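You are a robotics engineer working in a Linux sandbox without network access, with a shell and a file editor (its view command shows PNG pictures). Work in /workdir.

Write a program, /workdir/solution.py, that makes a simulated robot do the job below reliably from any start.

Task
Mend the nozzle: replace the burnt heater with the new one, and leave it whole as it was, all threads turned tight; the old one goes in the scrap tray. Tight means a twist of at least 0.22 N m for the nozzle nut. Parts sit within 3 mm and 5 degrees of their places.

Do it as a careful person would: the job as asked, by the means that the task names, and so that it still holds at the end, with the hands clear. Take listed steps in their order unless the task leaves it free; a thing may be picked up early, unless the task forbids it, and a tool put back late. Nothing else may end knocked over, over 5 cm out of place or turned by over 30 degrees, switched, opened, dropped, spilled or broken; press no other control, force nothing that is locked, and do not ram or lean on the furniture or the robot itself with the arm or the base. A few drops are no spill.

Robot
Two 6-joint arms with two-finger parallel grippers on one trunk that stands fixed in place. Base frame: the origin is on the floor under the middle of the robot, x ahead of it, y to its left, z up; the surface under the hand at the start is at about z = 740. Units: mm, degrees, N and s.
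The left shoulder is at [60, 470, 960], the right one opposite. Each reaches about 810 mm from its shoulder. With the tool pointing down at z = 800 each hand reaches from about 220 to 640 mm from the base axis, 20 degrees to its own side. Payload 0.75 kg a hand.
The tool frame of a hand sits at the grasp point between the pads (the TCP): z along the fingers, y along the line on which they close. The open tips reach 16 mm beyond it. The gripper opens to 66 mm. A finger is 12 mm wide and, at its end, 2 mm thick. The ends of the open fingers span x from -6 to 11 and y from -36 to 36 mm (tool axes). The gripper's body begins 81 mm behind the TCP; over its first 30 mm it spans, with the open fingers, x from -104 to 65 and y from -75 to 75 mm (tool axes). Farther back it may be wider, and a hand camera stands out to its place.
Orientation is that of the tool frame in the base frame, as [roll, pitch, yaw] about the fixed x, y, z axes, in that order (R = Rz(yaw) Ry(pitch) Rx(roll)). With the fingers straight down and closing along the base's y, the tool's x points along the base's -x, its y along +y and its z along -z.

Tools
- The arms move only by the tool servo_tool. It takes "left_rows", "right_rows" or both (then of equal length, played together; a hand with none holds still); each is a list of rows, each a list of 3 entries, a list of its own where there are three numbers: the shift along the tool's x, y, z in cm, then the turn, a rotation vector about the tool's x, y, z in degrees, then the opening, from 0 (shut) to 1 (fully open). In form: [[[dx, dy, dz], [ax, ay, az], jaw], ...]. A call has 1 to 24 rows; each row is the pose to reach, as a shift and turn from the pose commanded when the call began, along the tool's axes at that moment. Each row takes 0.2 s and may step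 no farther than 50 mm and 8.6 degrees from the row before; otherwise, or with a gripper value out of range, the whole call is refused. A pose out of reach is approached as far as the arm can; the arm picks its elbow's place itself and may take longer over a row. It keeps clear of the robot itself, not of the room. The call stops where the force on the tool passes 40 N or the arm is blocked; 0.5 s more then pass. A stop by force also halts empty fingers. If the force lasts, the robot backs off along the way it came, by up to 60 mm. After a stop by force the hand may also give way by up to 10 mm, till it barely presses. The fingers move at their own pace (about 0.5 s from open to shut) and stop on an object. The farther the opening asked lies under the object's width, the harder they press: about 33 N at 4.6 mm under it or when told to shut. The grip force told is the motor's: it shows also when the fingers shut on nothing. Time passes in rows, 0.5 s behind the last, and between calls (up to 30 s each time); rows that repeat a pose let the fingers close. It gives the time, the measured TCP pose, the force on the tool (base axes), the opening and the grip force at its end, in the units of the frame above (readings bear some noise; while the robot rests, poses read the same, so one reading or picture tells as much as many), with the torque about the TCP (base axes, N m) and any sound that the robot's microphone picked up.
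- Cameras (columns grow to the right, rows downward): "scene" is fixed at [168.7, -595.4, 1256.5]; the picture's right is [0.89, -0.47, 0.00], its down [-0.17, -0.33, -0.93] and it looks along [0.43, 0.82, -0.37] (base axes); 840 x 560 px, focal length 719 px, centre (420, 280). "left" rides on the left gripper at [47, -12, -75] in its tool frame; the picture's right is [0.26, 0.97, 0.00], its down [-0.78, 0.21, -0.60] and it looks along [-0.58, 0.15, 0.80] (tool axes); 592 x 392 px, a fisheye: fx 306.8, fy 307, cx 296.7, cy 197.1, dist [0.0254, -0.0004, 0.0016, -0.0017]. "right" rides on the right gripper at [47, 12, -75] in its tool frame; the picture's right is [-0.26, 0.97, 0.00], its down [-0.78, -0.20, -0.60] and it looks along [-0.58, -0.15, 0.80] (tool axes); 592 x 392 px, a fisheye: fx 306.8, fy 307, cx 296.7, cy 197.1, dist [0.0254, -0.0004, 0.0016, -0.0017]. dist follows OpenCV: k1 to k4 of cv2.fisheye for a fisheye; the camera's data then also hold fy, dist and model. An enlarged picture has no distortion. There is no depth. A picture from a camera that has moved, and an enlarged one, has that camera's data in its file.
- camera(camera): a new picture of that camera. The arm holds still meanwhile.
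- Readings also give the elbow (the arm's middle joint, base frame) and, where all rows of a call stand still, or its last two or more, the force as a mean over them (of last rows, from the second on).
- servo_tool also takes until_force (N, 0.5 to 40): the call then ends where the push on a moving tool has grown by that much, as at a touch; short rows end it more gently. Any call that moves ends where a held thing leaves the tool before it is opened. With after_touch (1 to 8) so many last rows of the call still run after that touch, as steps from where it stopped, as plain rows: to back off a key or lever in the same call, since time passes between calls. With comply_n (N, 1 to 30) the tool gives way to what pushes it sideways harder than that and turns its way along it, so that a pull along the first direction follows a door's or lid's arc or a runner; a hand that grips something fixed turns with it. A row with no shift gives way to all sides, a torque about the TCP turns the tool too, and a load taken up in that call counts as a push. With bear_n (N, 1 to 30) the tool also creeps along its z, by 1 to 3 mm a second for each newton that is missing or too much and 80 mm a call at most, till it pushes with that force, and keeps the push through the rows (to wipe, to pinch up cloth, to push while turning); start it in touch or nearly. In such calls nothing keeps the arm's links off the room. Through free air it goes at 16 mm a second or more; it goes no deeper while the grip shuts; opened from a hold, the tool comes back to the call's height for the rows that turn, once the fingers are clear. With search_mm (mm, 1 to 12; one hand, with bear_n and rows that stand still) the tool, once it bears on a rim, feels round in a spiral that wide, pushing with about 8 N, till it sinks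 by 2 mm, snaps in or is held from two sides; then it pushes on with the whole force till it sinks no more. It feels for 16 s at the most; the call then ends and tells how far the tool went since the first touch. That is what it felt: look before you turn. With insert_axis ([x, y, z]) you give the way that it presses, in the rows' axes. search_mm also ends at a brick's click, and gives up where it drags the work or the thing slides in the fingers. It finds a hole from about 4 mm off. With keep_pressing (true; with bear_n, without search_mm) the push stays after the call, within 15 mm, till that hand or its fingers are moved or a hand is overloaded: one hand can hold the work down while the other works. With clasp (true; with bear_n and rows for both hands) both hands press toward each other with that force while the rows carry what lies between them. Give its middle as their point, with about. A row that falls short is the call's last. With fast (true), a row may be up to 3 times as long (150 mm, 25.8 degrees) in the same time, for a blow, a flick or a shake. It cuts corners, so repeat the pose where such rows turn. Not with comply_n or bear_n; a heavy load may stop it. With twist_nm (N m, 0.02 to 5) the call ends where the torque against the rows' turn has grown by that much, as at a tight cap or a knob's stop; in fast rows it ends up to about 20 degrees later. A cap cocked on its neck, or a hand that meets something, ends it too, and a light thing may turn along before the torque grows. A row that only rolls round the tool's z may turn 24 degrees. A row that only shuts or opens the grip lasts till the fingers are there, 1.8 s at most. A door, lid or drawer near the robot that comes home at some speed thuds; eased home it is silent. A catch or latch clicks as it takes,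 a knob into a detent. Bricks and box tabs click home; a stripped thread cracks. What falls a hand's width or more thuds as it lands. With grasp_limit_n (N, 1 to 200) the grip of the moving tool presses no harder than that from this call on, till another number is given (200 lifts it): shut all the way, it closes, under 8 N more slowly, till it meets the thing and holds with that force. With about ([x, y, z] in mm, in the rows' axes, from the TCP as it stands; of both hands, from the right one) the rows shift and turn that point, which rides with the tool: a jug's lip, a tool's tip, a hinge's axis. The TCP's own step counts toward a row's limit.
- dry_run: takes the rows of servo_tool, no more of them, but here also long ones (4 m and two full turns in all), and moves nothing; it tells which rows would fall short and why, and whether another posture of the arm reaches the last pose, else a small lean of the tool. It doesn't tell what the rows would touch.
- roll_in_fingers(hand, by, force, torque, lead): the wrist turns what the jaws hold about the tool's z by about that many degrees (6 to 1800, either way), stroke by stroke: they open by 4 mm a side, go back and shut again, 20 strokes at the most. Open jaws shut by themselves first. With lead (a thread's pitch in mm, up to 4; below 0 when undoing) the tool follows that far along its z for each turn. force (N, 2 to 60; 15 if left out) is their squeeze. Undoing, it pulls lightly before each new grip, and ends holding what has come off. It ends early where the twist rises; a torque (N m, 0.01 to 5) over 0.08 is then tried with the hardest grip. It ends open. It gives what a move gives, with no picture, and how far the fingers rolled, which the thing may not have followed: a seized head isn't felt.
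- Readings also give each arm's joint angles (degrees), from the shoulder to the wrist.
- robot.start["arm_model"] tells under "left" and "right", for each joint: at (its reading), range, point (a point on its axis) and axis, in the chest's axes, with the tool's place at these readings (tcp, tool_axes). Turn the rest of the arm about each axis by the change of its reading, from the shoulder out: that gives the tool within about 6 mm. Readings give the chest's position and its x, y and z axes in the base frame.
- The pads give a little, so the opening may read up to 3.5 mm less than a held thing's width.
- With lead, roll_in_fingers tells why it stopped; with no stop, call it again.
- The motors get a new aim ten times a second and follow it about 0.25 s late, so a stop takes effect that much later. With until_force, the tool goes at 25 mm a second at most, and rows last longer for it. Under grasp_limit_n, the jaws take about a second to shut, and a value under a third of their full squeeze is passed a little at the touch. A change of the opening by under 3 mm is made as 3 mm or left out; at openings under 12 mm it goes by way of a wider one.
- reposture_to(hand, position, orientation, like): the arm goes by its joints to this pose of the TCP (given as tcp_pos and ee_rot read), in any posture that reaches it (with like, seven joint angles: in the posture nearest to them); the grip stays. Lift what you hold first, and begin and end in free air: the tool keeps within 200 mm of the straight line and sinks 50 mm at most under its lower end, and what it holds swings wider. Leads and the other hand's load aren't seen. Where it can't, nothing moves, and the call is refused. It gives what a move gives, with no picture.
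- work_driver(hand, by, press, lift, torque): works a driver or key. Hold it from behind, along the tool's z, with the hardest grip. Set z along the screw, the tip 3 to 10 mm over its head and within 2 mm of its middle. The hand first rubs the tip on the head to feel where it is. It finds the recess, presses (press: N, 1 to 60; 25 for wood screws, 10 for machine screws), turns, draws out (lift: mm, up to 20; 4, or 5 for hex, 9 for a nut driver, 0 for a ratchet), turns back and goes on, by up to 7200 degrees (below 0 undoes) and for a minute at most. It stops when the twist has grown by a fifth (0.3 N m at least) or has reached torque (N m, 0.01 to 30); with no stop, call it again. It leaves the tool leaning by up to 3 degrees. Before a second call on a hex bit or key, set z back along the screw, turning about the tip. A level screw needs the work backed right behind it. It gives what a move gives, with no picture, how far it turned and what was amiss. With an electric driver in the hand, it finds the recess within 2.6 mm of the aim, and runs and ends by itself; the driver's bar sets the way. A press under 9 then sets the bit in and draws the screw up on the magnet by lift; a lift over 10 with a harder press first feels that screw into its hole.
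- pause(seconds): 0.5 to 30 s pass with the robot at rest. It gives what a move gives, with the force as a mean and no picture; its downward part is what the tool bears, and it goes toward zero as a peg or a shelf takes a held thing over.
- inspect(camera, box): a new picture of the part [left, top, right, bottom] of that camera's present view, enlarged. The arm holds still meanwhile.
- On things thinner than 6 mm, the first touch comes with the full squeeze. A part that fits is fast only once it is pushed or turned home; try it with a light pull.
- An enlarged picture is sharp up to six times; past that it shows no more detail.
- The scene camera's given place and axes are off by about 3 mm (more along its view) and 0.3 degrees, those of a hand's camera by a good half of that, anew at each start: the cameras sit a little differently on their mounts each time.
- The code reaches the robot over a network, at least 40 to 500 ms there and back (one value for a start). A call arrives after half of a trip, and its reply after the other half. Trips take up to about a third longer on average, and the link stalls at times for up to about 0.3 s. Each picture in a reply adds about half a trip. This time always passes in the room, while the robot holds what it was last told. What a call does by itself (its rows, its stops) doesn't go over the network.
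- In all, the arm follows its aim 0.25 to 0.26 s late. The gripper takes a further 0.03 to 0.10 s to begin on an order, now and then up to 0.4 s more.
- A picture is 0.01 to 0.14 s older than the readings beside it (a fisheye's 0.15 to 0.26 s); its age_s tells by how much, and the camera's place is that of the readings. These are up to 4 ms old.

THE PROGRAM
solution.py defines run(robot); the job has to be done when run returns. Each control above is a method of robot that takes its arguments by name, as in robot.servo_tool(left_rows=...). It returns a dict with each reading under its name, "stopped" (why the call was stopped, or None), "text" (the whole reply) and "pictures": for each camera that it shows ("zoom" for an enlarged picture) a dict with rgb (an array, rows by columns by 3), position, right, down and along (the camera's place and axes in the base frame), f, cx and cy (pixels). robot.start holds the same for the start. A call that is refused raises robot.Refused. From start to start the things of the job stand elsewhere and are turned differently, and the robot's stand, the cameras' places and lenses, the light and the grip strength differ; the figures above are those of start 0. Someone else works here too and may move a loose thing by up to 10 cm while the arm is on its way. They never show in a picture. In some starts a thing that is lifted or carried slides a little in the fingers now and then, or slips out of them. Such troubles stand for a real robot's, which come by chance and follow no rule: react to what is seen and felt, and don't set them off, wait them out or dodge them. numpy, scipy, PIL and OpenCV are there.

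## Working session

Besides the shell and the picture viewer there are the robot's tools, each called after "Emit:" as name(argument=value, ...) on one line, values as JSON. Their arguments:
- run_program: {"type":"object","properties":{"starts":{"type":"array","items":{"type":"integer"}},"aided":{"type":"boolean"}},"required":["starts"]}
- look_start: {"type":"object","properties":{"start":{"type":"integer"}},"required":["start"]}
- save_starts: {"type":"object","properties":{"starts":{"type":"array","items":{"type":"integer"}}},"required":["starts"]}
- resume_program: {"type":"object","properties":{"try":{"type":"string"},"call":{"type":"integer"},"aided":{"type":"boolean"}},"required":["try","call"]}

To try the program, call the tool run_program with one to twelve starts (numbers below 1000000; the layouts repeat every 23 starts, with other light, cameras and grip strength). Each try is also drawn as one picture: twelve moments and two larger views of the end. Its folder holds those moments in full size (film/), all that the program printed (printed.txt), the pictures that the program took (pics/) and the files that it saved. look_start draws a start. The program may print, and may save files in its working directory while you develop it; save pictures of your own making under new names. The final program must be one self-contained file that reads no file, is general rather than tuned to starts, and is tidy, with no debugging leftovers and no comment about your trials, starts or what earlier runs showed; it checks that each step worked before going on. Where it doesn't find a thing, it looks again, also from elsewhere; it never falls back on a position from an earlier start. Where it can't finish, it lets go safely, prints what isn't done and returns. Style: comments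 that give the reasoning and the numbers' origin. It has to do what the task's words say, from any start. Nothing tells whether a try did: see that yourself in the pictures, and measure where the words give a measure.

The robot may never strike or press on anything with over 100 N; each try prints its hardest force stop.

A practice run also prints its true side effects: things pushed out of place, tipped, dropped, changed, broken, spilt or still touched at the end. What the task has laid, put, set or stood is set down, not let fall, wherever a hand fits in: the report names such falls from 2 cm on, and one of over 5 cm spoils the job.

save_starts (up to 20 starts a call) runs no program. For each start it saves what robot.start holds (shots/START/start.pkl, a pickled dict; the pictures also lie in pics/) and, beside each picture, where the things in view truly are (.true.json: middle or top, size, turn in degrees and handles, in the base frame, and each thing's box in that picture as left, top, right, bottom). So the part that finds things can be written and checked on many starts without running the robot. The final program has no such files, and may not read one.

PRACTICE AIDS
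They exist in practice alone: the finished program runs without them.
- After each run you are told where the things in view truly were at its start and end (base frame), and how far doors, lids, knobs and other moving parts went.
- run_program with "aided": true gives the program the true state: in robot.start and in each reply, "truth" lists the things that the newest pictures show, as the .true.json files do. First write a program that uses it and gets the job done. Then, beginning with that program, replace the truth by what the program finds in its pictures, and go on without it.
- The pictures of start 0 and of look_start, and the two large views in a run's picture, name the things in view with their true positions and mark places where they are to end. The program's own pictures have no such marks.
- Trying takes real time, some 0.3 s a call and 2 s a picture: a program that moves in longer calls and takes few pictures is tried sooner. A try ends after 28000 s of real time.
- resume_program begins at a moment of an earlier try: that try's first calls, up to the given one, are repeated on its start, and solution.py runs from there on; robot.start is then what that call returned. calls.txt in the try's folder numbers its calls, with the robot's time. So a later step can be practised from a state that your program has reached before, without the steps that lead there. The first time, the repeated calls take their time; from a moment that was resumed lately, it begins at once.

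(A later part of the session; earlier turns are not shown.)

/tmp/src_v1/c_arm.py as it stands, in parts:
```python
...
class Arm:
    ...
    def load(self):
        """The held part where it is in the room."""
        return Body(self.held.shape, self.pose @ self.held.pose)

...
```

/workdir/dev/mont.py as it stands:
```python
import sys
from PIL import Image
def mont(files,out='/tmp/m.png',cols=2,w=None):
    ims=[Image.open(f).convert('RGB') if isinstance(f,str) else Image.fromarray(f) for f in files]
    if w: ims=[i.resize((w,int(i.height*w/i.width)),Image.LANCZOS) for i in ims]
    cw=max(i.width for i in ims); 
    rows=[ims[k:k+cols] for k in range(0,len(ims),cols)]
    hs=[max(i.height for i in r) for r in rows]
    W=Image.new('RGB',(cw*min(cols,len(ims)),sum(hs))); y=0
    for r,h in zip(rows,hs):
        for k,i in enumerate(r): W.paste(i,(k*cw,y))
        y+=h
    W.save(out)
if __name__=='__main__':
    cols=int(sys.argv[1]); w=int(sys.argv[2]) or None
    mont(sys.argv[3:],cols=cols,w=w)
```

```bash
cd /workdir && ls runs/008*/ ; cat runs/008*/log.txt | cut -c1-230 | head -250
```

```text
calls.txt
f001.jpg
f002.jpg
f003.jpg
f004.jpg
f005.jpg
f006.jpg
f007.jpg
f008.jpg
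f009.jpg
f010.jpg
f011.jpg
f012.jpg
f013.jpg
f014.jpg
f015.jpg
f016.jpg
f017.jpg
f018.jpg
f019.jpg
f020.jpg
f021.jpg
f022.jpg
f023.jpg
f024.jpg
f025.jpg
f026.jpg
f027.jpg
f028.jpg
f029.jpg
f030.jpg
f031.jpg
f032.jpg
f033.jpg
f034.jpg
f035.jpg
f036.jpg
f037.jpg
f038.jpg
f039.jpg
f040.jpg
f041.jpg
f042.jpg
f043.jpg
f044.jpg
f045.jpg
f046.jpg
f047.jpg
f048.jpg
f049.jpg
f050.jpg
f051.jpg
film
film.png
log.txt
pics
printed.txt
solution.py
[0s #1] fit f001 find_nozzle<survey nozzle 0.65 [485.11 205.58 739.77] axis [0.02 0.  ]
[0s #1] fit f002 find_standing<survey scrap tray 0.50 [558.32 -32.33 739.9 ] axis [ 0. -0.]
[0s #1] fit f003 find_standing<survey new heater 0.62 [609.26 242.01 739.97] axis [ 0. -0.]
[6s #2]   follow rest 15 - at [ 286.8 -279.4 1054.8] miss [ 3.68 -0.3  -4.9 ] q [ 0.28  1.39 -0.44 -0.5   0.05  0.11] lag [ 0.15 -0.36  0.06 -0.47 -0.25  0.01]
[10s #3]   follow view_nozzle 14 - at [421.2 244.9 955.6] miss [ 0.04  0.35 -0.6 ] q [ 0.09  0.1  -0.03 -0.11  0.03  0.03] lag [-0.04  0.55  0.47 -0.22 -0.27  0.28]
[10s #4] fit f004 sight<calibrate nozzle 0.69 [490.26 199.26 739.57] axis [0.39 1.3 ]
[10s #4]   corrected by [-6.38  2.12  0.94] [ 1.32  0.32 -3.11] error [-6.38  2.12  0.94] [ 1.32  0.32 -3.11]
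[10s #5] fit f005 sight<calibrate nozzle 0.68 [485.4  205.12 739.72] axis [ 0.19 -0.04]
[10s #5]   corrected by [-1.15 -0.01  0.03] [ 0.07 -0.18  0.  ] error [-7.53  2.11  0.97] [ 1.39  0.15 -3.11]
[16s #6]   follow at_nut 12 - at [484.74 206.09 924.67] miss [ 0.58 -0.24  0.33] q [-0.03 -0.04  0.    0.01 -0.17  0.13] lag [ 0.15  0.51  0.48 -0.2  -0.44 -0.08]
[16s #7] fit f006 sight<calibrate nozzle 0.71 [485.45 207.23 739.73] axis [-0.1  -0.29]
[16s #7]   corrected by [ 0.36 -0.61  0.27] [-0.3  -0.07  0.24] error [-7.17  1.51  1.25] [ 1.09  0.07 -2.86]
[18s #8]   follow at_nut 6 - at [486.12 205.97 884.25] miss [-0.65 -0.88  0.75] q [-0.03 -0.36  0.49 -0.19 -0.38  0.14] lag [-0.09  0.15  0.97 -0.08 -0.82  0.42]
[19s #9]   follow at_nut 1 - at [484.22 206.38 884.05] miss [ 1.17 -0.21  0.95] q [-0.03  0.22 -0.57  0.01  0.41 -0.33] lag [-0.12 -1.68  0.38 -0.29 -0.19 -0.05]
[21s #10]   follow at_nut 1 - at [484.43 205.58 884.45] miss [0.58 0.36 0.55] q [ 0.04  0.19 -0.45  0.01  0.41 -0.26] lag [-0.08  0.45 -0.86 -0.29  0.36 -0.27]
[21s #11] fit f007 sight<calibrate nozzle 0.69 [484.93 205.9  740.32] axis [-0.   -0.06]
[21s #11]   corrected by [ 0.25 -0.06 -0.32] [-0.05 -0.03 -0.09] error [-6.92  1.45  0.93] [ 1.04  0.04 -2.95]
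[22s #12]   follow at_nut 2 - at [483.91 205.5  878.73] miss [0.98 0.71 1.27] q [ 0.09 -0.17  0.05 -0.02 -0.29  0.33] lag [ 0.23  0.28  0.2  -0.37 -0.29  0.06]
[24s #13]   follow at_nut 1 - at [485.1  206.29 878.93] miss [ 0.39 -0.6   1.07] q [-0.14 -0.21  0.16  0.18 -0.26 -0.46] lag [ 0.1  -1.89  0.37 -0.17 -0.55 -0.  ]
[25s #14]   follow at_nut 1 - at [486.2  205.09 880.53] miss [-1.18 -0.17 -0.53] q [-0.03  0.    0.1   0.04  0.19  0.27] lag [-0.13 -1.88  0.46 -0.01 -0.36  0.1 ]
[26s #15]   follow at_nut 1 - at [485.   205.79 881.03] miss [ 0.21 -0.13 -1.03] q [ 0.    0.17 -0.1  -0.05  0.01  0.14] lag [-0.13 -1.72  0.37 -0.11  0.14  0.28]
[34s #19] NOTE stroke 0 [ -0.81   0.52 142.33] 33.30 0.04
[42s #23] NOTE stroke 1 [ -1.01   1.11 144.33] 33.30 0.05
[51s #27] NOTE stroke 2 [ -1.21   1.01 146.53] 33.30 0.00
[60s #31] NOTE stroke 3 [ -1.42   1.71 148.53] 33.30 0.06
[69s #35] NOTE stroke 4 [ -0.71   0.62 150.13] 33.30 0.01
[70s #36]   follow unscrew 2 T at [484.5  205.7  895.03] miss [-0.35  0.37  1.1 ] q [ 0.01 -0.17  0.07  0.09  0.05  0.48] lag [-0.06 -2.05 -0.62 -0.15  0.19  0.01]
[70s #36] NOTE pull 4.90
[72s #37]   follow press 3 T at [484.4  206.29 889.93] miss [ 0.05 -0.08 -1.8 ] q [ 0.01  0.22 -0.03 -0.04 -0.05  0.32] lag [-0.07  0.39  0.34 -0.07 -0.4   0.47]
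[77s #41]   follow unscrew 3 - at [486.   205.   938.03] miss [-1.38  0.32 -1.9 ] q [ 0.03  0.14  0.13  0.01  0.22 -0.97] lag [ 0.02 -1.75 -0.56 -0.2   0.36 -0.12]
[81s #42]   follow spots 15 - at [ 305.12  316.62 1043.53] miss [ 1.48  0.76 -3.53] q [ 0.15  0.91 -0.23 -0.01  0.2  -0.14] lag [ 0.22 -0.84  0.2  -0.27  0.5   0.07]
[81s #43] NOTE bring nozzle nut tilt 15 to [357.73 284.78 740.  ]
[85s #44]   follow take 13 - at [470.59 215.69 959.43] miss [-1.75 -0.94 -0.99] q [-0.05 -0.35  0.75 -0.17 -0.52 -0.4 ] lag [-0.1   0.35  0.95 -0.19 -0.66 -0.17]
[85s #45] fit f008 sight<calibrate nozzle 0.66 [484.84 203.5  739.51] axis [0.09 0.49]
[85s #45]   corrected by [-0.16  0.15  0.56] [ 0.47  0.18 -0.08] error [-7.08  1.59  1.49] [ 1.5   0.24 -3.03]
[88s #46]   follow take 7 - at [484.32 208.69 884.49] miss [ 2.31 -2.24  1.51] q [-0.22  0.18 -0.58 -0.1   0.22  0.17] lag [-0.02  0.53  0.36 -0.39 -0.38 -0.  ]
[89s #47]   follow take 1 - at [485.14 205.41 886.09] miss [-0.12  0.13 -0.09] q [ 0.08 -0.11  0.24 -0.21 -0.31  0.54] lag [-0.13  0.42 -0.36 -0.55 -0.16  0.36]
[93s #49]   follow take 5 T at [484.25 205.32 920.89] miss [0.92 1.17 8.7 ] q [ 0.18 -0.77 -0.4  -0.15  0.46  0.36] lag [-0.13 -1.85 -0.76 -0.24  0.3  -0.01]
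[93s #50] fit f009 measure_load<measure_load nozzle nut 0.71 [484.02 205.63 900.35] axis [-0.46  0.25]
[93s #50]   held [ 0.7   0.19 -0.72] axis [-13.41   0.06] was [0.14 0.13 0.06] [-14.82   0.06] opening 33.00
[98s #51]   follow stand 21 - at [359.65 283.22 790.69] miss [-1.63  0.58 -0.23] q [ 0.13 -0.08  0.14 -0.37  0.19  0.48] lag [ 0.    0.34  0.62 -0.43 -0.35  0.31]
[98s #52] fit f010 measure_load<measure_load nozzle nut 0.80 [358.76 283.74 770.49] axis [ 0.81 -0.01]
[98s #52]   held [ 0.45  0.13 -0.69] axis [-14.54   0.02] was [ 0.7   0.19 -0.72] [-13.41   0.06] opening 33.00
[100s #53]   follow stand 3 - at [358.63 285.7  773.79] miss [ 0.31 -1.08 -1.34] q [-0.11  0.3  -0.15 -0.25 -0.07  0.19] lag [-0.11  0.64  0.47 -0.31 -0.42  0.39]
[102s #54]   follow press 6 T at [362.53 283.3  759.69] miss [-4.27 -1.12 -6.24] q [ 0.02  0.86  0.25 -0.97 -0.42  0.47] lag [-0.08  1.5  -0.09 -1.03 -0.84  0.67]
[107s #57]   follow let_go 7 - at [344.18 283.14 831.49] miss [-1.29 -0.26  1.08] q [-0.04 -0.31  0.12 -0.25  0.31  0.12] lag [-0.14 -1.29  0.58 -0.59  0.2   0.56]
[107s #58] fit f011 sight<stand nozzle nut 0.72 [362.46 283.11 741.44] axis [-0.65 -0.35]
[112s #59]   follow spots 22 - at [ 305.76  316.73 1038.99] miss [1.   0.33 1.01] q [ 0.12  0.23 -0.43 -0.1   0.3  -0.38] lag [ 0.16  0.66 -0.75 -0.44  0.5   0.17]
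[112s #60] NOTE bring cover tube tilt 15 to [317.73 364.78 740.  ]
[116s #61]   follow take 15 - at [467.56 214.43 915.29] miss [0.17 1.78 1.15] q [ 0.16 -0.1  -0.07  0.15  0.09 -0.  ] lag [ 0.09  0.56  0.28 -0.17 -0.03 -0.1 ]
[116s #62] fit f012 sight<calibrate nozzle 0.71 [485.09 206.57 740.25] axis [-0.03 -0.05]
[116s #62]   corrected by [ 0.55 -0.62 -0.25] [-0.06  0.   -0.09] error [-6.53  0.98  1.25] [ 1.45  0.24 -3.13]
[119s #63]   follow take 7 - at [487.26 206.47 844.95] miss [-1.36 -1.92 -0.95] q [-0.26 -0.21  0.63  0.14 -0.6  -0.1 ] lag [-0.02  0.35 -0.16  0.14 -0.62 -0.29]
[120s #64]   follow take 1 - at [486.76 206.57 842.85] miss [-0.88 -1.74  1.15] q [-0.18 -0.21  0.09 -0.04  0.23  0.09] lag [-0.3  -1.56  0.68  0.1  -0.37 -0.1 ]
[122s #65]   follow take 1 - at [483.19 205.6  842.25] miss [1.64 1.02 1.75] q [ 0.16 -0.13 -0.05 -0.16 -0.3   0.23] lag [-0.12 -1.69  0.63 -0.02 -0.19  0.04]
[123s #66]   follow take 1 - at [485.48 204.79 843.35] miss [-0.73  0.48  0.65] q [ 0.11 -0.09 -0.03 -0.19  0.32  0.19] lag [ 0.18 -1.79 -0.17 -0.32 -0.2   0.3 ]
[128s #68]   follow take 14 T at [485.18 205.19 956.65] miss [ 1.91 -0.22  4.6 ] q [-0.03 -0.15 -0.58  0.02  0.22 -0.32] lag [ 0.12 -1.87 -0.75  0.02  0.19 -0.22]
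[128s #69] fit f013 measure_load<measure_load cover tube 0.67 [483.39 206.64 907.01] axis [-0.35 -0.13]
[128s #69]   held [ 1.99 -0.17 -2.96] axis [-14.72  -0.16] was [ 0.54  0.47 -0.82] [-15.21   0.1 ] opening 38.00
[133s #70]   follow stand 21 - at [320.02 365.46 820.55] miss [ 0.38 -0.01 -0.9 ] q [ 0.02  0.34 -0.25 -0.2   0.18  0.44] lag [ 0.21  0.47  0.37 -0.19 -0.02  0.44]
[133s #71] fit f014 measure_load<measure_load cover tube 0.59 [317.8  365.01 770.56] axis [-0.1   0.28]
[133s #71]   held [ 1.63  0.03 -2.48] axis [-14.86  -0.1 ] was [ 1.99 -0.17 -2.96] [-14.72  -0.16] opening 38.00
[135s #72]   follow stand 3 - at [320.52 364.77 802.05] miss [-0.66  0.04 -0.02] q [-0.17 -0.09  0.2   0.85 -0.09 -0.99] lag [-0.23  0.39  0.57  0.79 -0.11 -0.79]
[137s #73]   follow press 5 T at [323.92 363.86 788.65] miss [-4.15 -0.41 -5.62] q [-0.02  0.99  0.24 -0.23 -0.32 -0.1 ] lag [-0.23  1.38  0.81  0.11 -0.42 -0.5 ]
[142s #76]   follow let_go 7 - at [305.04 360.96 863.75] miss [-1.16  0.06 -2.76] q [ 0.18  0.87 -0.5  -0.88  0.83  0.62] lag [-0.06 -0.79 -0.69 -0.82  0.84  0.65]
[142s #77] fit f015 sight<stand cover tube 0.54 [321.41 362.42 741.49] axis [-0.3  -0.03]
[142s #77] NOTE bring burnt heater tilt 25 to [534.03   7.5  743.9 ]
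[146s #78]   follow take 16 - at [457.47 223.38 904.65] miss [ 1.17 -0.53  2.33] q [ 0.03 -0.14 -0.2  -0.4   0.05  0.43] lag [-0.02  0.68 -0.89 -0.74  0.05  0.98]
[146s #79] fit f016 sight<calibrate nozzle 0.71 [484.87 205.47 740.25] axis [0.28 0.19]
[146s #79]   corrected by [-0.24 -0.6  -0.32] [ 0.31 -0.13 -0.12] error [-6.77  0.37  0.92] [ 1.76  0.11 -3.24]
[149s #80]   follow take 7 - at [486.04 206.88 837.92] miss [-0.1  -1.62  1.08] q [-0.15 -0.31  0.49 -0.19 -0.75 -0.3 ] lag [ 0.06  0.37 -0.31 -0.53 -0.75  0.25]
[150s #81]   follow take 1 - at [485.74 205.99 837.42] miss [-0.32 -0.69  1.58] q [-0.17 -0.3   0.24  0.48 -0.19 -0.74] lag [-0.27 -1.48  0.72  0.14 -0.79 -0.77]
[155s #83]   follow take 14 T at [484.05 206.1  948.12] miss [1.6  0.64 6.2 ] q [ 0.23 -0.46 -0.35 -0.54  0.06 -0.4 ] lag [ 0.11 -1.94 -0.53 -0.36 -0.11  0.28]
[155s #84] fit f017 measure_load<measure_load burnt heater 0.76 [483.46 207.64 904.29] axis [ 0.   -0.97]
[155s #84]   held [-0.04  0.04 -3.4 ] axis [-24.83  -0.12] was [-0.37 -0.69 -1.57] [-24.75  -0.06] opening 29.70
[160s #85]   follow stand 20 - at [533.33   5.61 812.22] miss [0.57 1.81 5.58] q [ 0.28 -0.65  0.34 -0.5  -0.1  -0.02] lag [ 0.01 -0.44  1.05 -0.42 -0.7   0.19]
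[160s #86] fit f018 measure_load<measure_load burnt heater 0.78 [532.58   7.39 767.79] axis [-0.01 -0.6 ]
[160s #86]   held [ 0.41  0.11 -3.02] axis [-24.8    0.01] was [-0.04  0.04 -3.4 ] [-24.83  -0.12] opening 29.70
[162s #87]   follow stand 2 - at [536.11   6.59 800.42] miss [-0.47 -0.93 -0.09] q [ 0.02 -0.27  0.57 -0.43 -0.39 -0.14] lag [ 0.16 -0.62  1.52 -0.77 -0.99  0.14]
[164s #88]   follow press 6 T at [538.4    5.99 789.32] miss [-2.54 -2.1  -7.99] q [-0.15  0.35  0.71 -0.11 -0.53 -0.32] lag [ 0.01  0.    1.66 -0.42 -1.13 -0.05]
[168s #91]   follow let_go 7 - at [513.3   30.98 849.12] miss [ 2.72 -0.48  6.23] q [-0.04 -0.03 -1.06 -0.02  0.68 -0.1 ] lag [ 0.08 -1.97 -0.11 -0.32  0.38  0.12]
[168s #92] fit f019 sight<stand burnt heater 0.66 [537.6    6.17 745.15] axis [-0.39  0.52]
[168s #92] NOTE bring new heater tilt 15 to [485.11 205.58 792.  ]
[173s #93]   follow take 17 - at [591.92 242.91 868.02] miss [-2.4   0.77 -8.61] q [-0.05  0.76  0.14  0.41  0.14  0.28] lag [ 0.11  0.41  0.19  0.35 -0.12 -0.12]
[173s #94] fit f020 sight<take new heater 0.35 [616.94 245.25 733.14] axis [1.44 0.09]
[176s #95]   follow take 8 - at [617.36 244.89 778.32] miss [0.54 0.71 1.8 ] q [ 0.06 -0.1  -0.15  0.    0.17  0.28] lag [ 0.18  0.3  -0.51 -0.1   0.    0.29]
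[179s #97]   follow take 4 T at [614.96 246.28 798.42] miss [ 3.07 -0.38  9.9 ] q [-0.06 -0.97  0.1   0.1  -0.27 -0.03] lag [ 0.08 -2.61 -0.4   0.01  0.03 -0.15]
[179s #98] fit f021 measure_load<measure_load new heater 0.59 [610.82 247.12 761.  ] axis [-0.89 -0.49]
[179s #98]   held [  3.11  -0.14 -10.42] axis [-11.5   -0.67] was [-1.1   0.53 -1.59] [-14.92  -0.05] opening 29.70
[184s #99]   follow thread_on 21 - at [448.84 229.68 956.72] miss [-1.34 -1.31 -0.31] q [-0.05 -0.15  0.27 -0.3   0.01  0.03] lag [-0.03 -1.79  0.39 -0.4   0.01  0.32]
[184s #100] fit f022 measure_load<measure_load new heater 0.58 [443.95 233.35 917.77] axis [ 1.91 -1.48]
[184s #100]   held [ 3.11  0.04 -8.89] axis [-14.02  -0.58] was [  3.11  -0.14 -10.42] [-11.5   -0.67] opening 29.70
[184s #101] fit f023 sight<calibrate nozzle 0.79 [485.87 205.04 739.55] axis [-0.07 -0.15]
[184s #101]   corrected by [-1.02  0.5   0.42] [-0.17 -0.02  0.26] error [-7.79  0.87  1.35] [ 1.59  0.09 -2.98]
[187s #102]   follow thread_on 6 - at [488.04 205.54 941.25] miss [ 2.67 -1.66  0.88] q [-0.14 -0.01 -0.03 -0.15 -0.75 -0.68] lag [-0.17  0.22 -0.4   0.04 -0.71 -0.16]
[188s #103]   follow thread_on 1 - at [490.06 201.37 941.35] miss [-1.25  0.85  0.78] q [ 0.12 -0.13  0.01 -0.08  0.37  0.09] lag [-0.04  0.1  -0.36 -0.42 -0.23  0.09]
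[190s #104]   follow thread_on 1 - at [490.16 201.87 941.65] miss [-1.07  0.37  0.48] q [-0.07 -0.14  0.09  0.32  0.2  -0.28] lag [ 0.08 -1.93 -0.28 -0.02  0.33 -0.28]
[191s #105]   follow thread_on 1 - at [489.44 204.45 941.45] miss [ 0.9  -1.46  0.68] q [ 0.03  0.03 -0.14 -0.58 -0.06  0.16] lag [-0.05 -1.9   0.24 -0.41  0.24  0.25]
[191s #106] fit f024 sight<calibrate nozzle 0.66 [484.22 205.87 740.27] axis [-0.13  0.02]
[191s #106]   corrected by [ 1.34  0.41 -0.29] [-0.05  0.12  0.02] error [-6.45  1.28  1.06] [ 1.53  0.21 -2.96]
[193s #107]   follow thread_on 5 - at [490.32 202.2  916.86] miss [-1.03 -0.   -1.23] q [ 0.06  0.02  0.18 -0.19  0.03  0.33] lag [ 0.03  0.18  0.42 -0.5  -0.14  0.34]
[194s #108]   follow thread_on 1 - at [489.62 202.61 914.46] miss [-0.22  0.03  1.17] q [ 0.04 -0.1  -0.07 -0.11  0.2   0.07] lag [ 0.17  0.06  0.35 -0.45  0.03  0.52]
[194s #109] fit f025 measure_load<measure_load new heater 0.59 [485.28 205.32 875.35] axis [-0.03 -0.04]
[194s #109]   held [ 3.24 -0.06 -9.05] axis [-14.01  -0.52] was [ 3.11  0.04 -8.89] [-14.02  -0.58] opening 29.70
[194s #110] fit f026 sight<calibrate nozzle 0.66 [485.23 205.59 739.73] axis [ 0.04 -0.  ]
[194s #110]   corrected by [-0.2  -0.13  0.27] [ 0.02 -0.04 -0.02] error [-6.65  1.15  1.33] [ 1.55  0.17 -2.98]
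[196s #111]   follow thread_on 1 - at [489.17 203.1  911.53] miss [ 0.57 -0.05  1.97] q [-0.07 -0.16 -0.1   0.2   0.02 -0.5 ] lag [ 0.1   0.02  0.25 -0.14 -0.12 -0.03]
[197s #112]   follow thread_on 1 - at [490.16 203.59 912.53] miss [-0.01 -1.01  0.97] q [-0.07 -0.1  -0.03 -0.14  0.07 -0.4 ] lag [-0.08 -2.07 -0.49 -0.1  -0.07 -0.2 ]
[198s #113]   follow thread_on 1 - at [490.07 202.7  915.23] miss [-0.4  -0.19 -1.73] q [ 0.02  0.19 -0.01 -0.12  0.09  0.25] lag [-0.06 -1.88 -0.47 -0.33  0.35  0.04]
[199s #114]   follow thread_on 1 - at [489.67 202.7  913.63] miss [-0.06  0.02 -0.13] q [ 0.01 -0.14  0.29 -0.04 -0.39  0.02] lag [-0.07 -0.07 -0.17 -0.37 -0.09  0.46]
[201s #115]   follow press 3 T at [490.68 201.6  906.13] miss [-1.49  0.42 -3.63] q [ 0.08  0.18  0.37 -0.09 -0.19  0.1 ] lag [-0.01  0.12  0.61 -0.41 -0.46  0.48]
[201s #115] NOTE down 123.50 3.63
[203s #116]   follow press 4 T at [490.67 202.59 892.93] miss [-0.96 -0.42 -4.43] q [-0.    0.46  0.04 -0.14  0.05 -0.15] lag [ 0.06  0.4   0.28 -0.46 -0.22  0.15]
[203s #116] NOTE down 109.50 4.43
[206s #117]   follow press 10 T at [490.27 202.99 846.13] miss [-0.41 -0.55 -3.13] q [-0.05  0.32  0.09 -0.05 -0.23  0.35] lag [ 0.02  0.25  0.33 -0.35 -0.5   0.36]
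[206s #117] NOTE down 64.00 3.13
[208s #118]   follow press 6 T at [490.37 202.99 830.53] miss [-0.5  -0.6  -6.53] q [-0.02  0.66  0.23 -0.19 -0.74  0.01] lag [-0.08  0.6   0.47 -0.52 -1.01  0.43]
[208s #118] NOTE seat -0.47
[212s #121]   follow let_go 7 - at [477.06 211.89 908.03] miss [-2.15 -0.03 -4.51] q [-0.    0.48 -0.02  0.02  0.54 -0.23] lag [ 0.06 -1.47 -0.51 -0.07  0.45 -0.17]
[212s #122] fit f027 sight<calibrate nozzle 0.67 [485.67 205.64 740.22] axis [-0.06 -0.04]
[212s #122]   corrected by [-0.36 -0.11 -0.21] [-0.07  0.03 -0.17] error [-7.    1.04  1.12] [ 1.48  0.2  -3.16]
[212s #123] fit f028 sight<thread_on new heater 0.56 [484.54 205.57 794.21] axis [-0.47  0.15]
[212s #123] NOTE sits [-0.57 -0.01 54.21] 0.56
[212s #123] NOTE bring cover tube tilt 15 to [485.11 205.58 792.  ]
[217s #124]   follow take 16 - at [304.36 359.26 867.12] miss [-2.24 -0.4  -2.67] q [ 0.11  0.34  0.18 -0.61  0.02  1.03] lag [ 0.17  0.51  0.41 -0.67  0.02  0.86]
[217s #125] fit f029 sight<take cover tube 0.51 [321.   362.77 741.13] axis [-0.28 -0.07]
[220s #126]   follow take 7 - at [321.52 362.93 793.62] miss [-0.63 -0.53 -0.49] q [-0.12  0.04  0.12  0.17 -0.11 -0.55] lag [ 0.05  0.55 -0.3   0.11 -0.11 -0.35]
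[223s #128]   follow take 4 T at [322.62 362.93 823.12] miss [0.09 0.04 0.5 ] q [-0.05 -0.01 -0.18 -0.09  0.39  0.16] lag [-0.05 -1.29 -0.48 -0.35  0.64  0.43]
[223s #129] fit f030 measure_load<measure_load cover tube 0.57 [321.61 362.94 772.98] axis [-3.46 -1.11]
[223s #129]   held [ 3.84 -0.65 -2.51] axis [-11.98  -0.72] was [ 0.9  -0.13  0.26] [-15.03   0.07] opening 37.60
[228s #130]   follow thread_on 21 - at [443.91 231.59 964.92] miss [3.   0.3  4.41] q [-0.02 -0.04 -0.73  0.14  0.13 -0.33] lag [-0.1   0.52 -1.03 -0.11  0.38 -0.06]
[228s #131] fit f031 measure_load<measure_load cover tube 0.60 [440.33 233.53 914.55] axis [ 0.71 -0.41]
[228s #131]   held [ 3.57 -0.56 -2.07] axis [-12.16  -0.75] was [ 3.84 -0.65 -2.51] [-11.98  -0.72] opening 37.60
[228s #132] fit f032 sight<calibrate nozzle 0.48 [485.29 197.22 739.07] axis [ 0.2 -0. ]
[228s #132]   corrected by [-5.26  6.42  0.78] [ 0.1  -0.17  0.19] error [-12.28   7.45   1.9 ] [ 1.59  0.03 -2.97]
[231s #133]   follow thread_on 7 - at [489.55 204.59 951.  ] miss [-0.37 -0.99  2.72] q [-0.09 -0.47  0.29 -0.06 -0.24 -0.05] lag [-0.19  0.05 -0.51  0.08  0.06 -0.25]
[232s #134]   follow thread_on 1 - at [489.08 203.8  949.3 ] miss [-0.38 -0.04  4.42] q [ 0.04 -0.47 -0.05 -0.11  0.21  0.18] lag [-0.15 -2.    0.19 -0.27  0.04 -0.03]
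[234s #135]   follow thread_on 1 - at [488.99 203.31 954.  ] miss [-0.57  0.43 -0.28] q [ 0.02 -0.04  0.11  0.08  0.03  0.08] lag [ 0.04 -2.05 -0.43 -0.19  0.19 -0.12]
[234s #136] fit f033 sight<calibrate nozzle 0.35 [486.12 213.45 740.98] axis [-0.05  0.05]
[234s #136]   corrected by [ 3.55 -7.29 -0.99] [0.02 0.07 0.04] error [-8.62  0.21  0.91] [ 1.61  0.1  -2.92]
[236s #137]   follow thread_on 7 - at [488.59 203.73 912.91] miss [-0.01  0.28 -3.19] q [ 0.02  0.32  0.08  0.04 -0.2   0.13] lag [ 0.05  0.11  0.33 -0.13 -0.2   0.08]
[237s #138]   follow thread_on 1 - at [488.09 203.93 910.31] miss [ 0.52  0.38 -0.59] q [ 0.03  0.25 -0.33  0.05  0.28  0.12] lag [ 0.06  0.37 -0.   -0.12  0.07  0.07]
[239s #139]   follow thread_on 1 - at [488.09 204.23 907.31] miss [0.68 0.12 2.41] q [-0.01 -0.09 -0.33  0.08  0.31  0.07] lag [ 0.04  0.28 -0.88  0.18  0.54  0.02]
[240s #140]   follow thread_on 1 - at [489.38 203.82 909.31] miss [-0.63 -0.23  0.41] q [-0.02 -0.15  0.17 -0.03 -0.03  0.04] lag [ 0.04 -1.95 -0.63  0.15  0.27 -0.02]
[240s #141] fit f034 measure_load<measure_load cover tube 0.68 [485.7  205.43 857.78] axis [ 2.58 -0.89]
[240s #141]   held [ 1.62 -0.15 -0.67] axis [-14.77  -0.14] was [ 3.57 -0.56 -2.07] [-12.16  -0.75] opening 37.60
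[240s #142] fit f035 sight<calibrate nozzle 0.60 [483.65 206.04 739.62] axis [0.04 0.06]
[240s #142]   corrected by [1.48 0.15 0.38] [ 0.07 -0.   -0.14] error [-7.14  0.36  1.3 ] [ 1.68  0.1  -3.06]
[242s #143]   follow thread_on 5 - at [487.72 205.46 908.4 ] miss [-0.54 -1.15  0.36] q [-0.04 -0.2   0.27 -0.29 -0.21 -0.03] lag [-0.18 -2.15  0.41 -0.13 -0.22 -0.25]
[244s #144]   follow thread_on 1 - at [486.63 205.17 908.7 ] miss [ 0.24 -0.31  0.06] q [ 0.03 -0.03  0.06 -0.22 -0.15  0.09] lag [-0.15 -2.18  0.47 -0.46 -0.38 -0.13]
[245s #145]   follow thread_on 1 - at [486.73 204.88 909.  ] miss [-0.01 -0.11 -0.24] q [ 0.03  0.23 -0.4  -0.12  0.56  0.4 ] lag [ 0.07 -1.92  0.07 -0.46  0.18  0.18]
[246s #146]   follow press 3 T at [488.73 203.08 907.3 ] miss [-2.66  0.36 -9.54] q [ 0.02  0.75  0.53  0.08 -0.29  0.28] lag [ 0.08  0.84  0.6  -0.23 -0.29  0.23]
[246s #146] NOTE down 106.00 9.54
[248s #147]   follow press 5 T at [488.73 203.48 888.7 ] miss [-2.45  0.02 -4.94] q [-0.01  0.38  0.24  0.04  0.18  0.46] lag [ 0.05  0.47  0.31 -0.22  0.18  0.41]
[248s #147] NOTE down 92.00 4.94
[251s #148]   follow press 7 T at [488.63 203.38 866.7 ] miss [ -2.41   0.16 -10.94] q [ 0.05  0.96  0.55 -0.11 -0.74 -0.13] lag [ 0.11  1.06  0.62 -0.45 -0.74 -0.18]
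[251s #148] NOTE down 64.00 10.94
[253s #149]   follow press 8 T at [492.83 201.18 858.6 ] miss [ -7.14  -0.19 -21.84] q [-0.03  1.99  0.82  0.03 -0.52  0.15] lag [ 0.04  2.09  0.89 -0.3  -0.52 -0.01]
[253s #149] NOTE seat 14.84
[258s #152]   follow let_go 7 - at [474.73 212.38 938.2 ] miss [-0.57 -0.56 -7.11] q [-0.09  0.72  0.18  0.07 -0.2  -0.03] lag [-0.02 -1.45 -0.49 -0.03  0.1  -0.25]
[258s #153] fit f036 sight<calibrate nozzle 0.57 [485.03 205.11 740.08] axis [ 0.08 -0.14]
[258s #153]   corrected by [-0.67  0.72 -0.11] [-0.07 -0.14 -0.1 ] error [-7.8   1.08  1.19] [ 1.61 -0.05 -3.16]
[258s #154] fit f037 sight<thread_on cover tube 0.23 [482.62 207.15 796.24] axis [ 0.82 -0.65]
[258s #154] NOTE sits [-2.49  1.57 56.24] 0.23
[258s #154] NOTE bring nozzle nut tilt 15 to [485.11 205.58 865.  ]
[262s #155]   follow take 14 - at [345.22 287.73 834.99] miss [-1.65  0.08 -1.54] q [-0.04  0.18  0.05  0.1   0.27 -0.22] lag [-0.22  0.64  0.21  0.07  0.17 -0.46]
[262s #156] fit f038 sight<take nozzle nut 0.64 [362.57 282.64 741.06] axis [-1.04  0.07]
[265s #157]   follow take 7 - at [362.74 282.94 762.19] miss [-0.33 -0.53 -0.12] q [-0.14 -0.06  0.28  0.95 -0.46 -1.1 ] lag [-0.14  0.58 -0.18  1.02 -0.46 -1.5 ]
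[268s #159]   follow take 4 T at [365.11 284.2  792.19] miss [ 0.44 -0.9   0.4 ] q [ 0.   -0.05 -0.04 -0.72 -0.07  0.58] lag [-0.11 -1.44 -0.21 -0.66 -0.06  0.53]
[268s #160] fit f039 measure_load<measure_load nozzle nut 0.78 [363.24 285.18 771.63] axis [-0.61 -0.4 ]
[268s #160]   held [ 2.33  0.08 -1.01] axis [-15.88   0.22] was [ 0.47 -0.42 -0.01] [-14.7    0.04] opening 33.30
[272s #161]   follow thread_on 14 - at [442.75 232.44 934.79] miss [ 2.68 -0.53  4.88] q [-0.05 -0.18 -0.63 -0.06  0.22 -0.18] lag [-0.05  0.4  -0.81  0.    0.22 -0.23]
[272s #162] fit f040 measure_load<measure_load nozzle nut 0.72 [440.85 233.74 914.1 ] axis [-0.5  -0.16]
[272s #162]   held [ 2.49  0.09 -0.8 ] axis [-14.86   0.02] was [ 2.33  0.08 -1.01] [-15.88   0.22] opening 33.30
[272s #163] fit f041 sight<calibrate nozzle 0.76 [485.43 205.59 740.04] axis [-0.26  0.2 ]
[272s #163]   corrected by [ 0.84 -0.37  0.24] [0.03 0.33 0.09] error [-6.96  0.71  1.43] [ 1.64  0.28 -3.07]
[275s #164]   follow thread_on 6 - at [488.07 203.98 924.03] miss [-0.74 -0.3  -0.17] q [ 0.11 -0.19  0.36 -0.45 -0.27  0.23] lag [ 0.1   0.22 -0.44 -0.42 -0.05  0.02]
[276s #165]   follow thread_on 1 - at [488.47 203.98 922.43] miss [-1.08 -0.51  1.43] q [-0.02 -0.17 -0.05 -0.09  0.43 -0.01] lag [ 0.08 -1.74  0.18 -0.43 -0.06  0.01]
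[277s #166]   follow thread_on 1 - at [487.67 203.69 923.23] miss [-0.56  0.17  0.63] q [ 0.01 -0.08 -0.02  0.02  0.22 -0.04] lag [-0.23 -1.82 -0.49 -0.32  0.38 -0.02]
[277s #167] fit f042 sight<calibrate nozzle 0.59 [484.98 205.73 740.23] axis [-0.1  -0.06]
[277s #167]   corrected by [ 0.36  0.26 -0.24] [-0.1   0.05 -0.13] error [-6.6   0.97  1.19] [ 1.54  0.33 -3.2 ]
[279s #168]   follow thread_on 3 - at [487.22 204.12 909.59] miss [ 0.05  0.04 -3.23] q [-0.03  0.38 -0.02  0.11 -0.1  -0.04] lag [-0.26  0.47  0.15  0.14 -0.1  -0.42]
[280s #169]   follow thread_on 1 - at [487.51 204.31 906.49] miss [-0.1  -0.28 -0.13] q [ 0.09  0.07 -0.12 -0.38  0.19  0.27] lag [-0.17  0.54  0.05 -0.24  0.1  -0.1 ]
[280s #170] fit f043 measure_load<measure_load nozzle nut 0.70 [485.38 205.68 885.65] axis [-0.3  -0.31]
[280s #170]   held [ 2.5   0.07 -0.82] axis [-14.84  -0.09] was [ 2.49  0.09 -0.8 ] [-14.86   0.02] opening 33.30
[280s #171] fit f044 sight<calibrate nozzle 0.65 [485.08 205.78 739.47] axis [-0.1  -0.01]
[280s #171]   corrected by [0.36 0.02 0.53] [-0.06  0.08 -0.08] error [-6.24  0.99  1.72] [ 1.47  0.41 -3.29]
[282s #172]   follow thread_on 1 - at [488.03 203.94 907.12] miss [-0.72 -0.23 -2.77] q [-0.06  0.18  0.23  0.1  -0.2  -0.15] lag [ 0.06  0.73  0.39 -0.24 -0.2  -0.17]
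[283s #173]   follow thread_on 1 - at [488.13 203.84 906.92] miss [-0.86 -0.2  -2.57] q [-0.05  0.2   0.15  0.09 -0.03 -0.14] lag [-0.25  0.92  0.53  0.08 -0.24 -0.16]
[284s #174]   follow thread_on 1 - at [488.33 203.74 905.82] miss [-1.08 -0.22 -1.47] q [ 0.04  0.07  0.14 -0.22  0.09 -0.16] lag [-0.2   0.99  0.67 -0.14 -0.12 -0.17]
[285s #175]   follow thread_on 1 - at [488.23 203.84 905.72] miss [-0.94 -0.25 -1.37] q [ 0.05  0.09  0.08 -0.26  0.13  0.36] lag [ 0.11  1.01  0.75 -0.57  0.31  0.35]
[287s #176]   follow press 3 T at [490.93 202.34 903.62] miss [ -4.03  -0.41 -10.27] q [ 0.03  0.85  0.43 -0.23  0.23  0.29] lag [ 0.12  1.84  1.18 -0.57  0.05  0.14]
[287s #176] NOTE down 132.50 10.27
[288s #177]   follow press 2 T at [490.03 202.84 903.42] miss [-3.   -0.35 -5.57] q [-0.01  0.52  0.06 -0.09  0.63  0.27] lag [ 0.1   1.51  0.81 -0.43  0.93  0.22]
[288s #177] NOTE down 137.00 5.57
[291s #178]   follow press 7 T at [492.83 201.54 902.32] miss [ -6.06  -0.74 -23.47] q [-0.13  2.19  0.71  0.17 -0.17  0.06] lag [-0.02  3.18  1.46 -0.14 -0.34 -0.12]
[291s #178] NOTE seat 16.47
[295s #181]   follow let_go 7 - at [472.32 215.53 970.02] miss [ 1.63 -0.74  4.17] q [-0.03 -0.29 -0.23 -0.18 -0.18  0.08] lag [ 0.08 -1.67 -0.43 -0.27  0.12 -0.1 ]
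[295s #182] fit f045 sight<calibrate nozzle 0.38 [488.69 204.43 741.16] axis [ 2.31 -1.27]
[295s #182]   corrected by [-14.16  -1.64  -2.28] [ 0.14 -2.63  0.46] error [-20.39  -0.68  -0.57] [ 1.69 -2.22 -2.79]
[295s #183] fit f046 sight<thread_on nozzle nut 0.38 [483.65 203.88 866.69] axis [-2.17  0.26]
[295s #183] NOTE sits [ -1.46  -1.7  126.69] 0.38
[299s #184]   follow at_nut 11 - at [483.42 206.28 926.33] miss [1.81 0.31 4.67] q [-0.04 -0.24 -0.5   0.18  0.09 -0.05] lag [ 0.03  0.61  0.13 -0.13 -0.17 -0.19]
[299s #185] fit f047 sight<calibrate nozzle 0.53 [479.97 208.31 737.52] axis [-0.68 -0.3 ]
[299s #185]   corrected by [7.19 2.42 2.42] [-0.61  0.42  0.09] error [-13.2    1.73   1.86] [ 1.07 -1.81 -2.7 ]
[301s #186]   follow at_nut 5 - at [486.04 204.59 892.46] miss [-1.31  0.36 -1.46] q [0.01 0.06 0.19 0.07 0.09 0.09] lag [-0.2  -1.72  0.32  0.12 -0.08 -0.27]
[302s #187]   follow at_nut 1 - at [485.14 205.28 891.96] miss [-0.18  0.24 -0.96] q [ 0.03  0.04  0.11 -0.02 -0.12  0.13] lag [-0.18 -1.73  0.44  0.1   0.09 -0.23]
[302s #188] fit f048 sight<calibrate nozzle 0.52 [485.45 206.08 740.62] axis [-0.05 -0.09]
[302s #188]   corrected by [-0.04 -0.34 -0.62] [-0.1  -0.01 -0.21] error [-13.24   1.39   1.24] [ 0.96 -1.82 -2.9 ]
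[304s #189]   follow at_nut 2 - at [484.22 205.71 883.04] miss [0.83 0.37 2.96] q [ 0.15 -0.51  0.31 -0.28 -0.47  0.2 ] lag [-0.07  0.13  0.75 -0.18 -0.61  0.06]
[306s #190]   follow at_nut 2 - at [485.41 205.3  884.74] miss [-0.4   0.07  1.26] q [ 0.02  0.1  -0.42 -0.03  0.67 -0.  ] lag [ 0.06 -1.87  0.33 -0.27  0.07  0.01]
[307s #191]   follow at_nut 1 - at [485.72 204.81 887.94] miss [-0.92  0.34 -1.94] q [ 0.05  0.17  0.08 -0.03  0.09  0.04] lag [ 0.09  0.36 -0.51 -0.27  0.28  0.05]
[308s #192]   follow at_nut 1 - at [485.12 205.21 886.14] miss [-0.2   0.32 -0.14] q [ 0.04 -0.16  0.3  -0.01 -0.3   0.03] lag [ 0.09  0.2   0.67 -0.25 -0.02  0.04]
[319s #196] NOTE stroke 0 [ -2.8    1.82 137.94] 37.00 0.00 149.35 None
[322s #199] fit f049 sight<screw nozzle nut 0.71 [479.55 208.78 866.06] axis [-1.26  0.19]
[322s #199] NOTE sits [ -5.56   3.2  126.06] 0.71
[329s #203] STOPPED clock: 329.4
left_tcp_pos: [487.3, 193.8, 876.3]
left_ee_rot: [176.2, -0.9, -113.3]
left_ft_force: [-0.4, -0.8, 1.7]
left_torque: [0.02, 0.09, 0.0]
left_opening: 32.3
left_gripper_force: 5.0
left_joint angles: [32.3, 38.3, 0.0, 67.7, 1.5, 77.6, 98.6]
left_elbow: [257.2, 346.0, 1158.0]
right_tcp_pos: [285.6, -281.8, 1057.5]
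right_ee_rot: [179.6, 2.0, -140.2]
right_ft_force: [1.0, 0.1, 0.2]
right_torque: [-0.02, 0.0, -0.01]
right_opening: 66.0
right_gripper_force: 0.2
right_joint angles: [39.6, -13.6, 0.0, 105.2, 0.4, 86.5, -0.3]
right_elbow: [49.9, -478.1, 1266.1]
left joints allow a turn about the tool's z of: [270.0, -70.0]
chest position: [-0.0, -0.2, 960.0]
chest axes: [[1.0, 0.0, 0.0], [0.0, 1.0, 0.0], [0.0, 0.0, 1.0]]
stopped in row 6 (left hand): the torque grew by the amount asked; the commanded pose is now the measured one
[329s #203] NOTE stroke 1 [ -8.18  -3.42 137.54] 32.30 -0.00 -98.59 stopped in row 6 (left hand): the torque grew by the amount asked; the commanded pose is now the measured one
[334s #207] NOTE tighten -0.03 -18.08 -17.50
[335s #208] NOTE tighten -0.06 -15.91 -15.00
[335s #209] NOTE tighten -0.05 -13.39 -12.50
[336s #210] NOTE tighten -0.03 -10.93 -10.00
[337s #211] NOTE tighten -0.06 -8.42 -7.50
[338s #212] NOTE tighten -0.07 -5.80 -5.00
[339s #213] NOTE tighten -0.05 -3.26 -2.50
[339s #214] NOTE tighten -0.05 -0.74 0.00
[340s #215] NOTE tighten 0.02 1.82 2.50
[341s #216] NOTE tighten -0.08 4.06 5.00
[342s #217] NOTE tighten -0.05 6.60 7.50
[342s #218] NOTE tighten -0.03 9.12 10.00
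```

View /workdir/runs/008_start0/film.png

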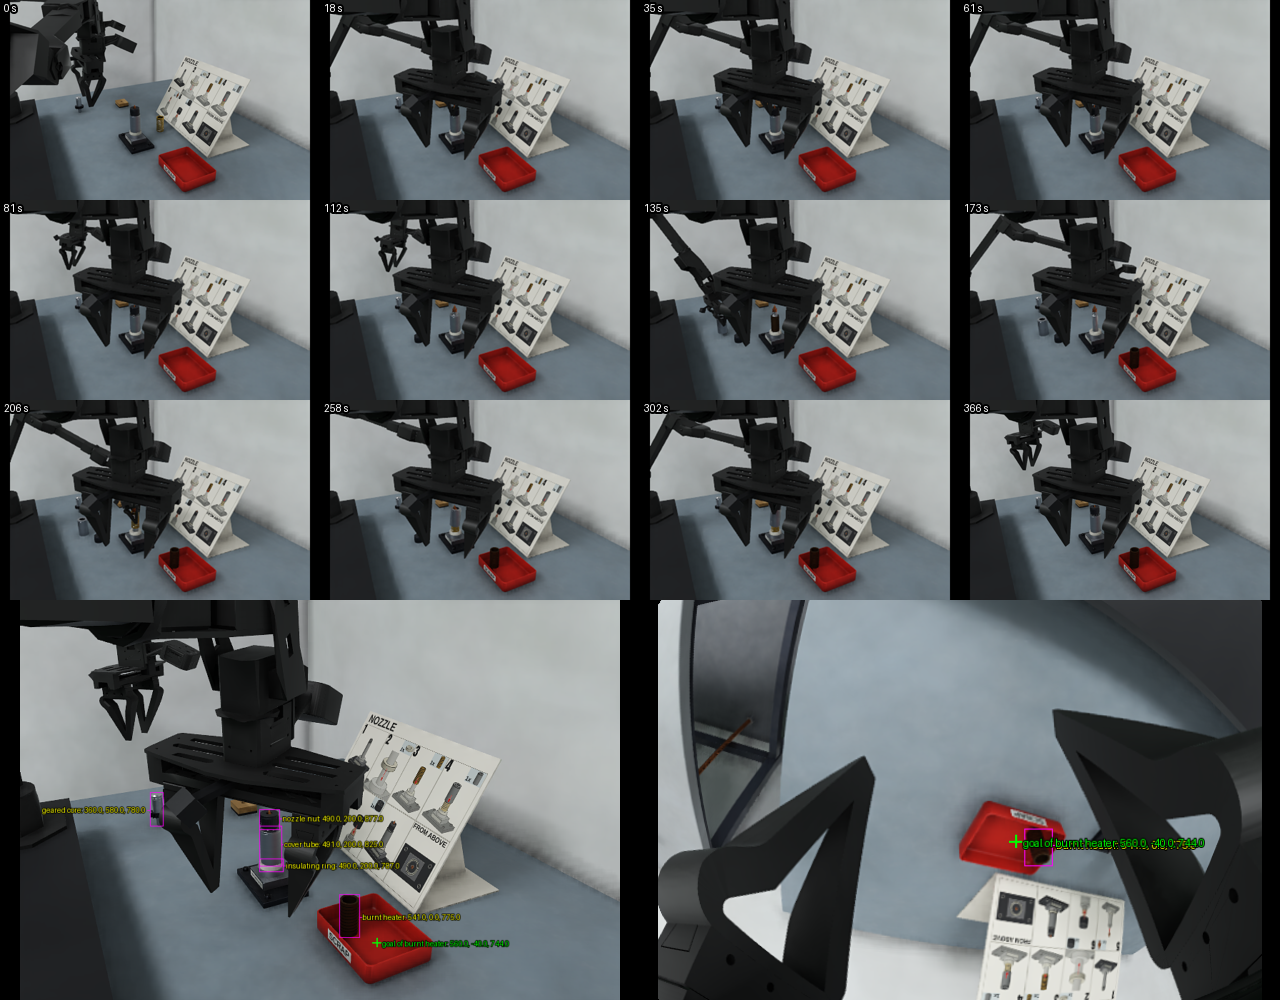

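```bash
cd /workdir && python3 dev/mont.py 4 400 runs/008_start0/f0{20,21,25,26,28,33,34,35,37,43,44,46}.jpg; cat runs/008_start0/printed.txt | tail -30; python3 -c "
import json
for t in json.load(open('shots/0/pics/000_scene.true.json'))['things']: print(t)"
```

```text
{'name': 'insulating ring', 'centre': [490.0, 200.0, 787.0], 'size': [44.0, 44.0, 10.0], 'yaw': -90.0, 'tilt': 0, 'foot_top_z': [782.0, 792.0], 'box': [335, 361, 368, 380]}
{'name': 'new heater', 'centre': [617.0, 241.0, 771.0], 'size': [30.0, 30.0, 62.0], 'yaw': 145.0, 'tilt': 0, 'foot_top_z': [740.0, 802.0], 'box': [410, 323, 431, 370]}
{'name': 'cover tube', 'centre': [490.0, 200.0, 825.0], 'size': [38.0, 38.0, 67.0], 'yaw': -90.0, 'tilt': 0, 'foot_top_z': [792.0, 859.0], 'box': [335, 318, 366, 372]}
{'name': 'copper tip', 'centre': [490.0, 200.0, 877.0], 'size': [17.0, 17.0, 36.0], 'yaw': -90.0, 'tilt': 0, 'foot_top_z': [859.0, 895.0], 'box': [345, 294, 353, 304]}
{'name': 'nozzle nut', 'centre': [490.0, 200.0, 872.0], 'size': [34.0, 34.0, 25.0], 'yaw': -90.0, 'tilt': 0, 'foot_top_z': [859.0, 884.0], 'box': [336, 297, 363, 325]}
{'name': 'scrap', 'top': [560.0, -40.0, 744.0], 'size': [154.0, 114.0], 'yaw': -90.0}
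{'name': 'geared core', 'centre': [360.0, 580.0, 780.0], 'size': [39.0, 40.0, 80.0], 'yaw': -81.0, 'tilt': 0, 'foot_top_z': [740.0, 820.0], 'box': [182, 269, 206, 316]}
{'name': 'scrap tray', 'centre': [560.0, -40.0, 757.0], 'size': [160.0, 120.0, 35.0], 'yaw': -90.0, 'tilt': 0, 'foot_top_z': [740.0, 775.0], 'box': [416, 411, 578, 538]}
{'name': 'tip holder', 'centre': [570.0, 570.0, 751.0], 'size': [60.0, 50.0, 22.0], 'yaw': -90.0, 'tilt': 0, 'foot_top_z': [740.0, 762.0], 'box': [294, 276, 332, 303]}
```

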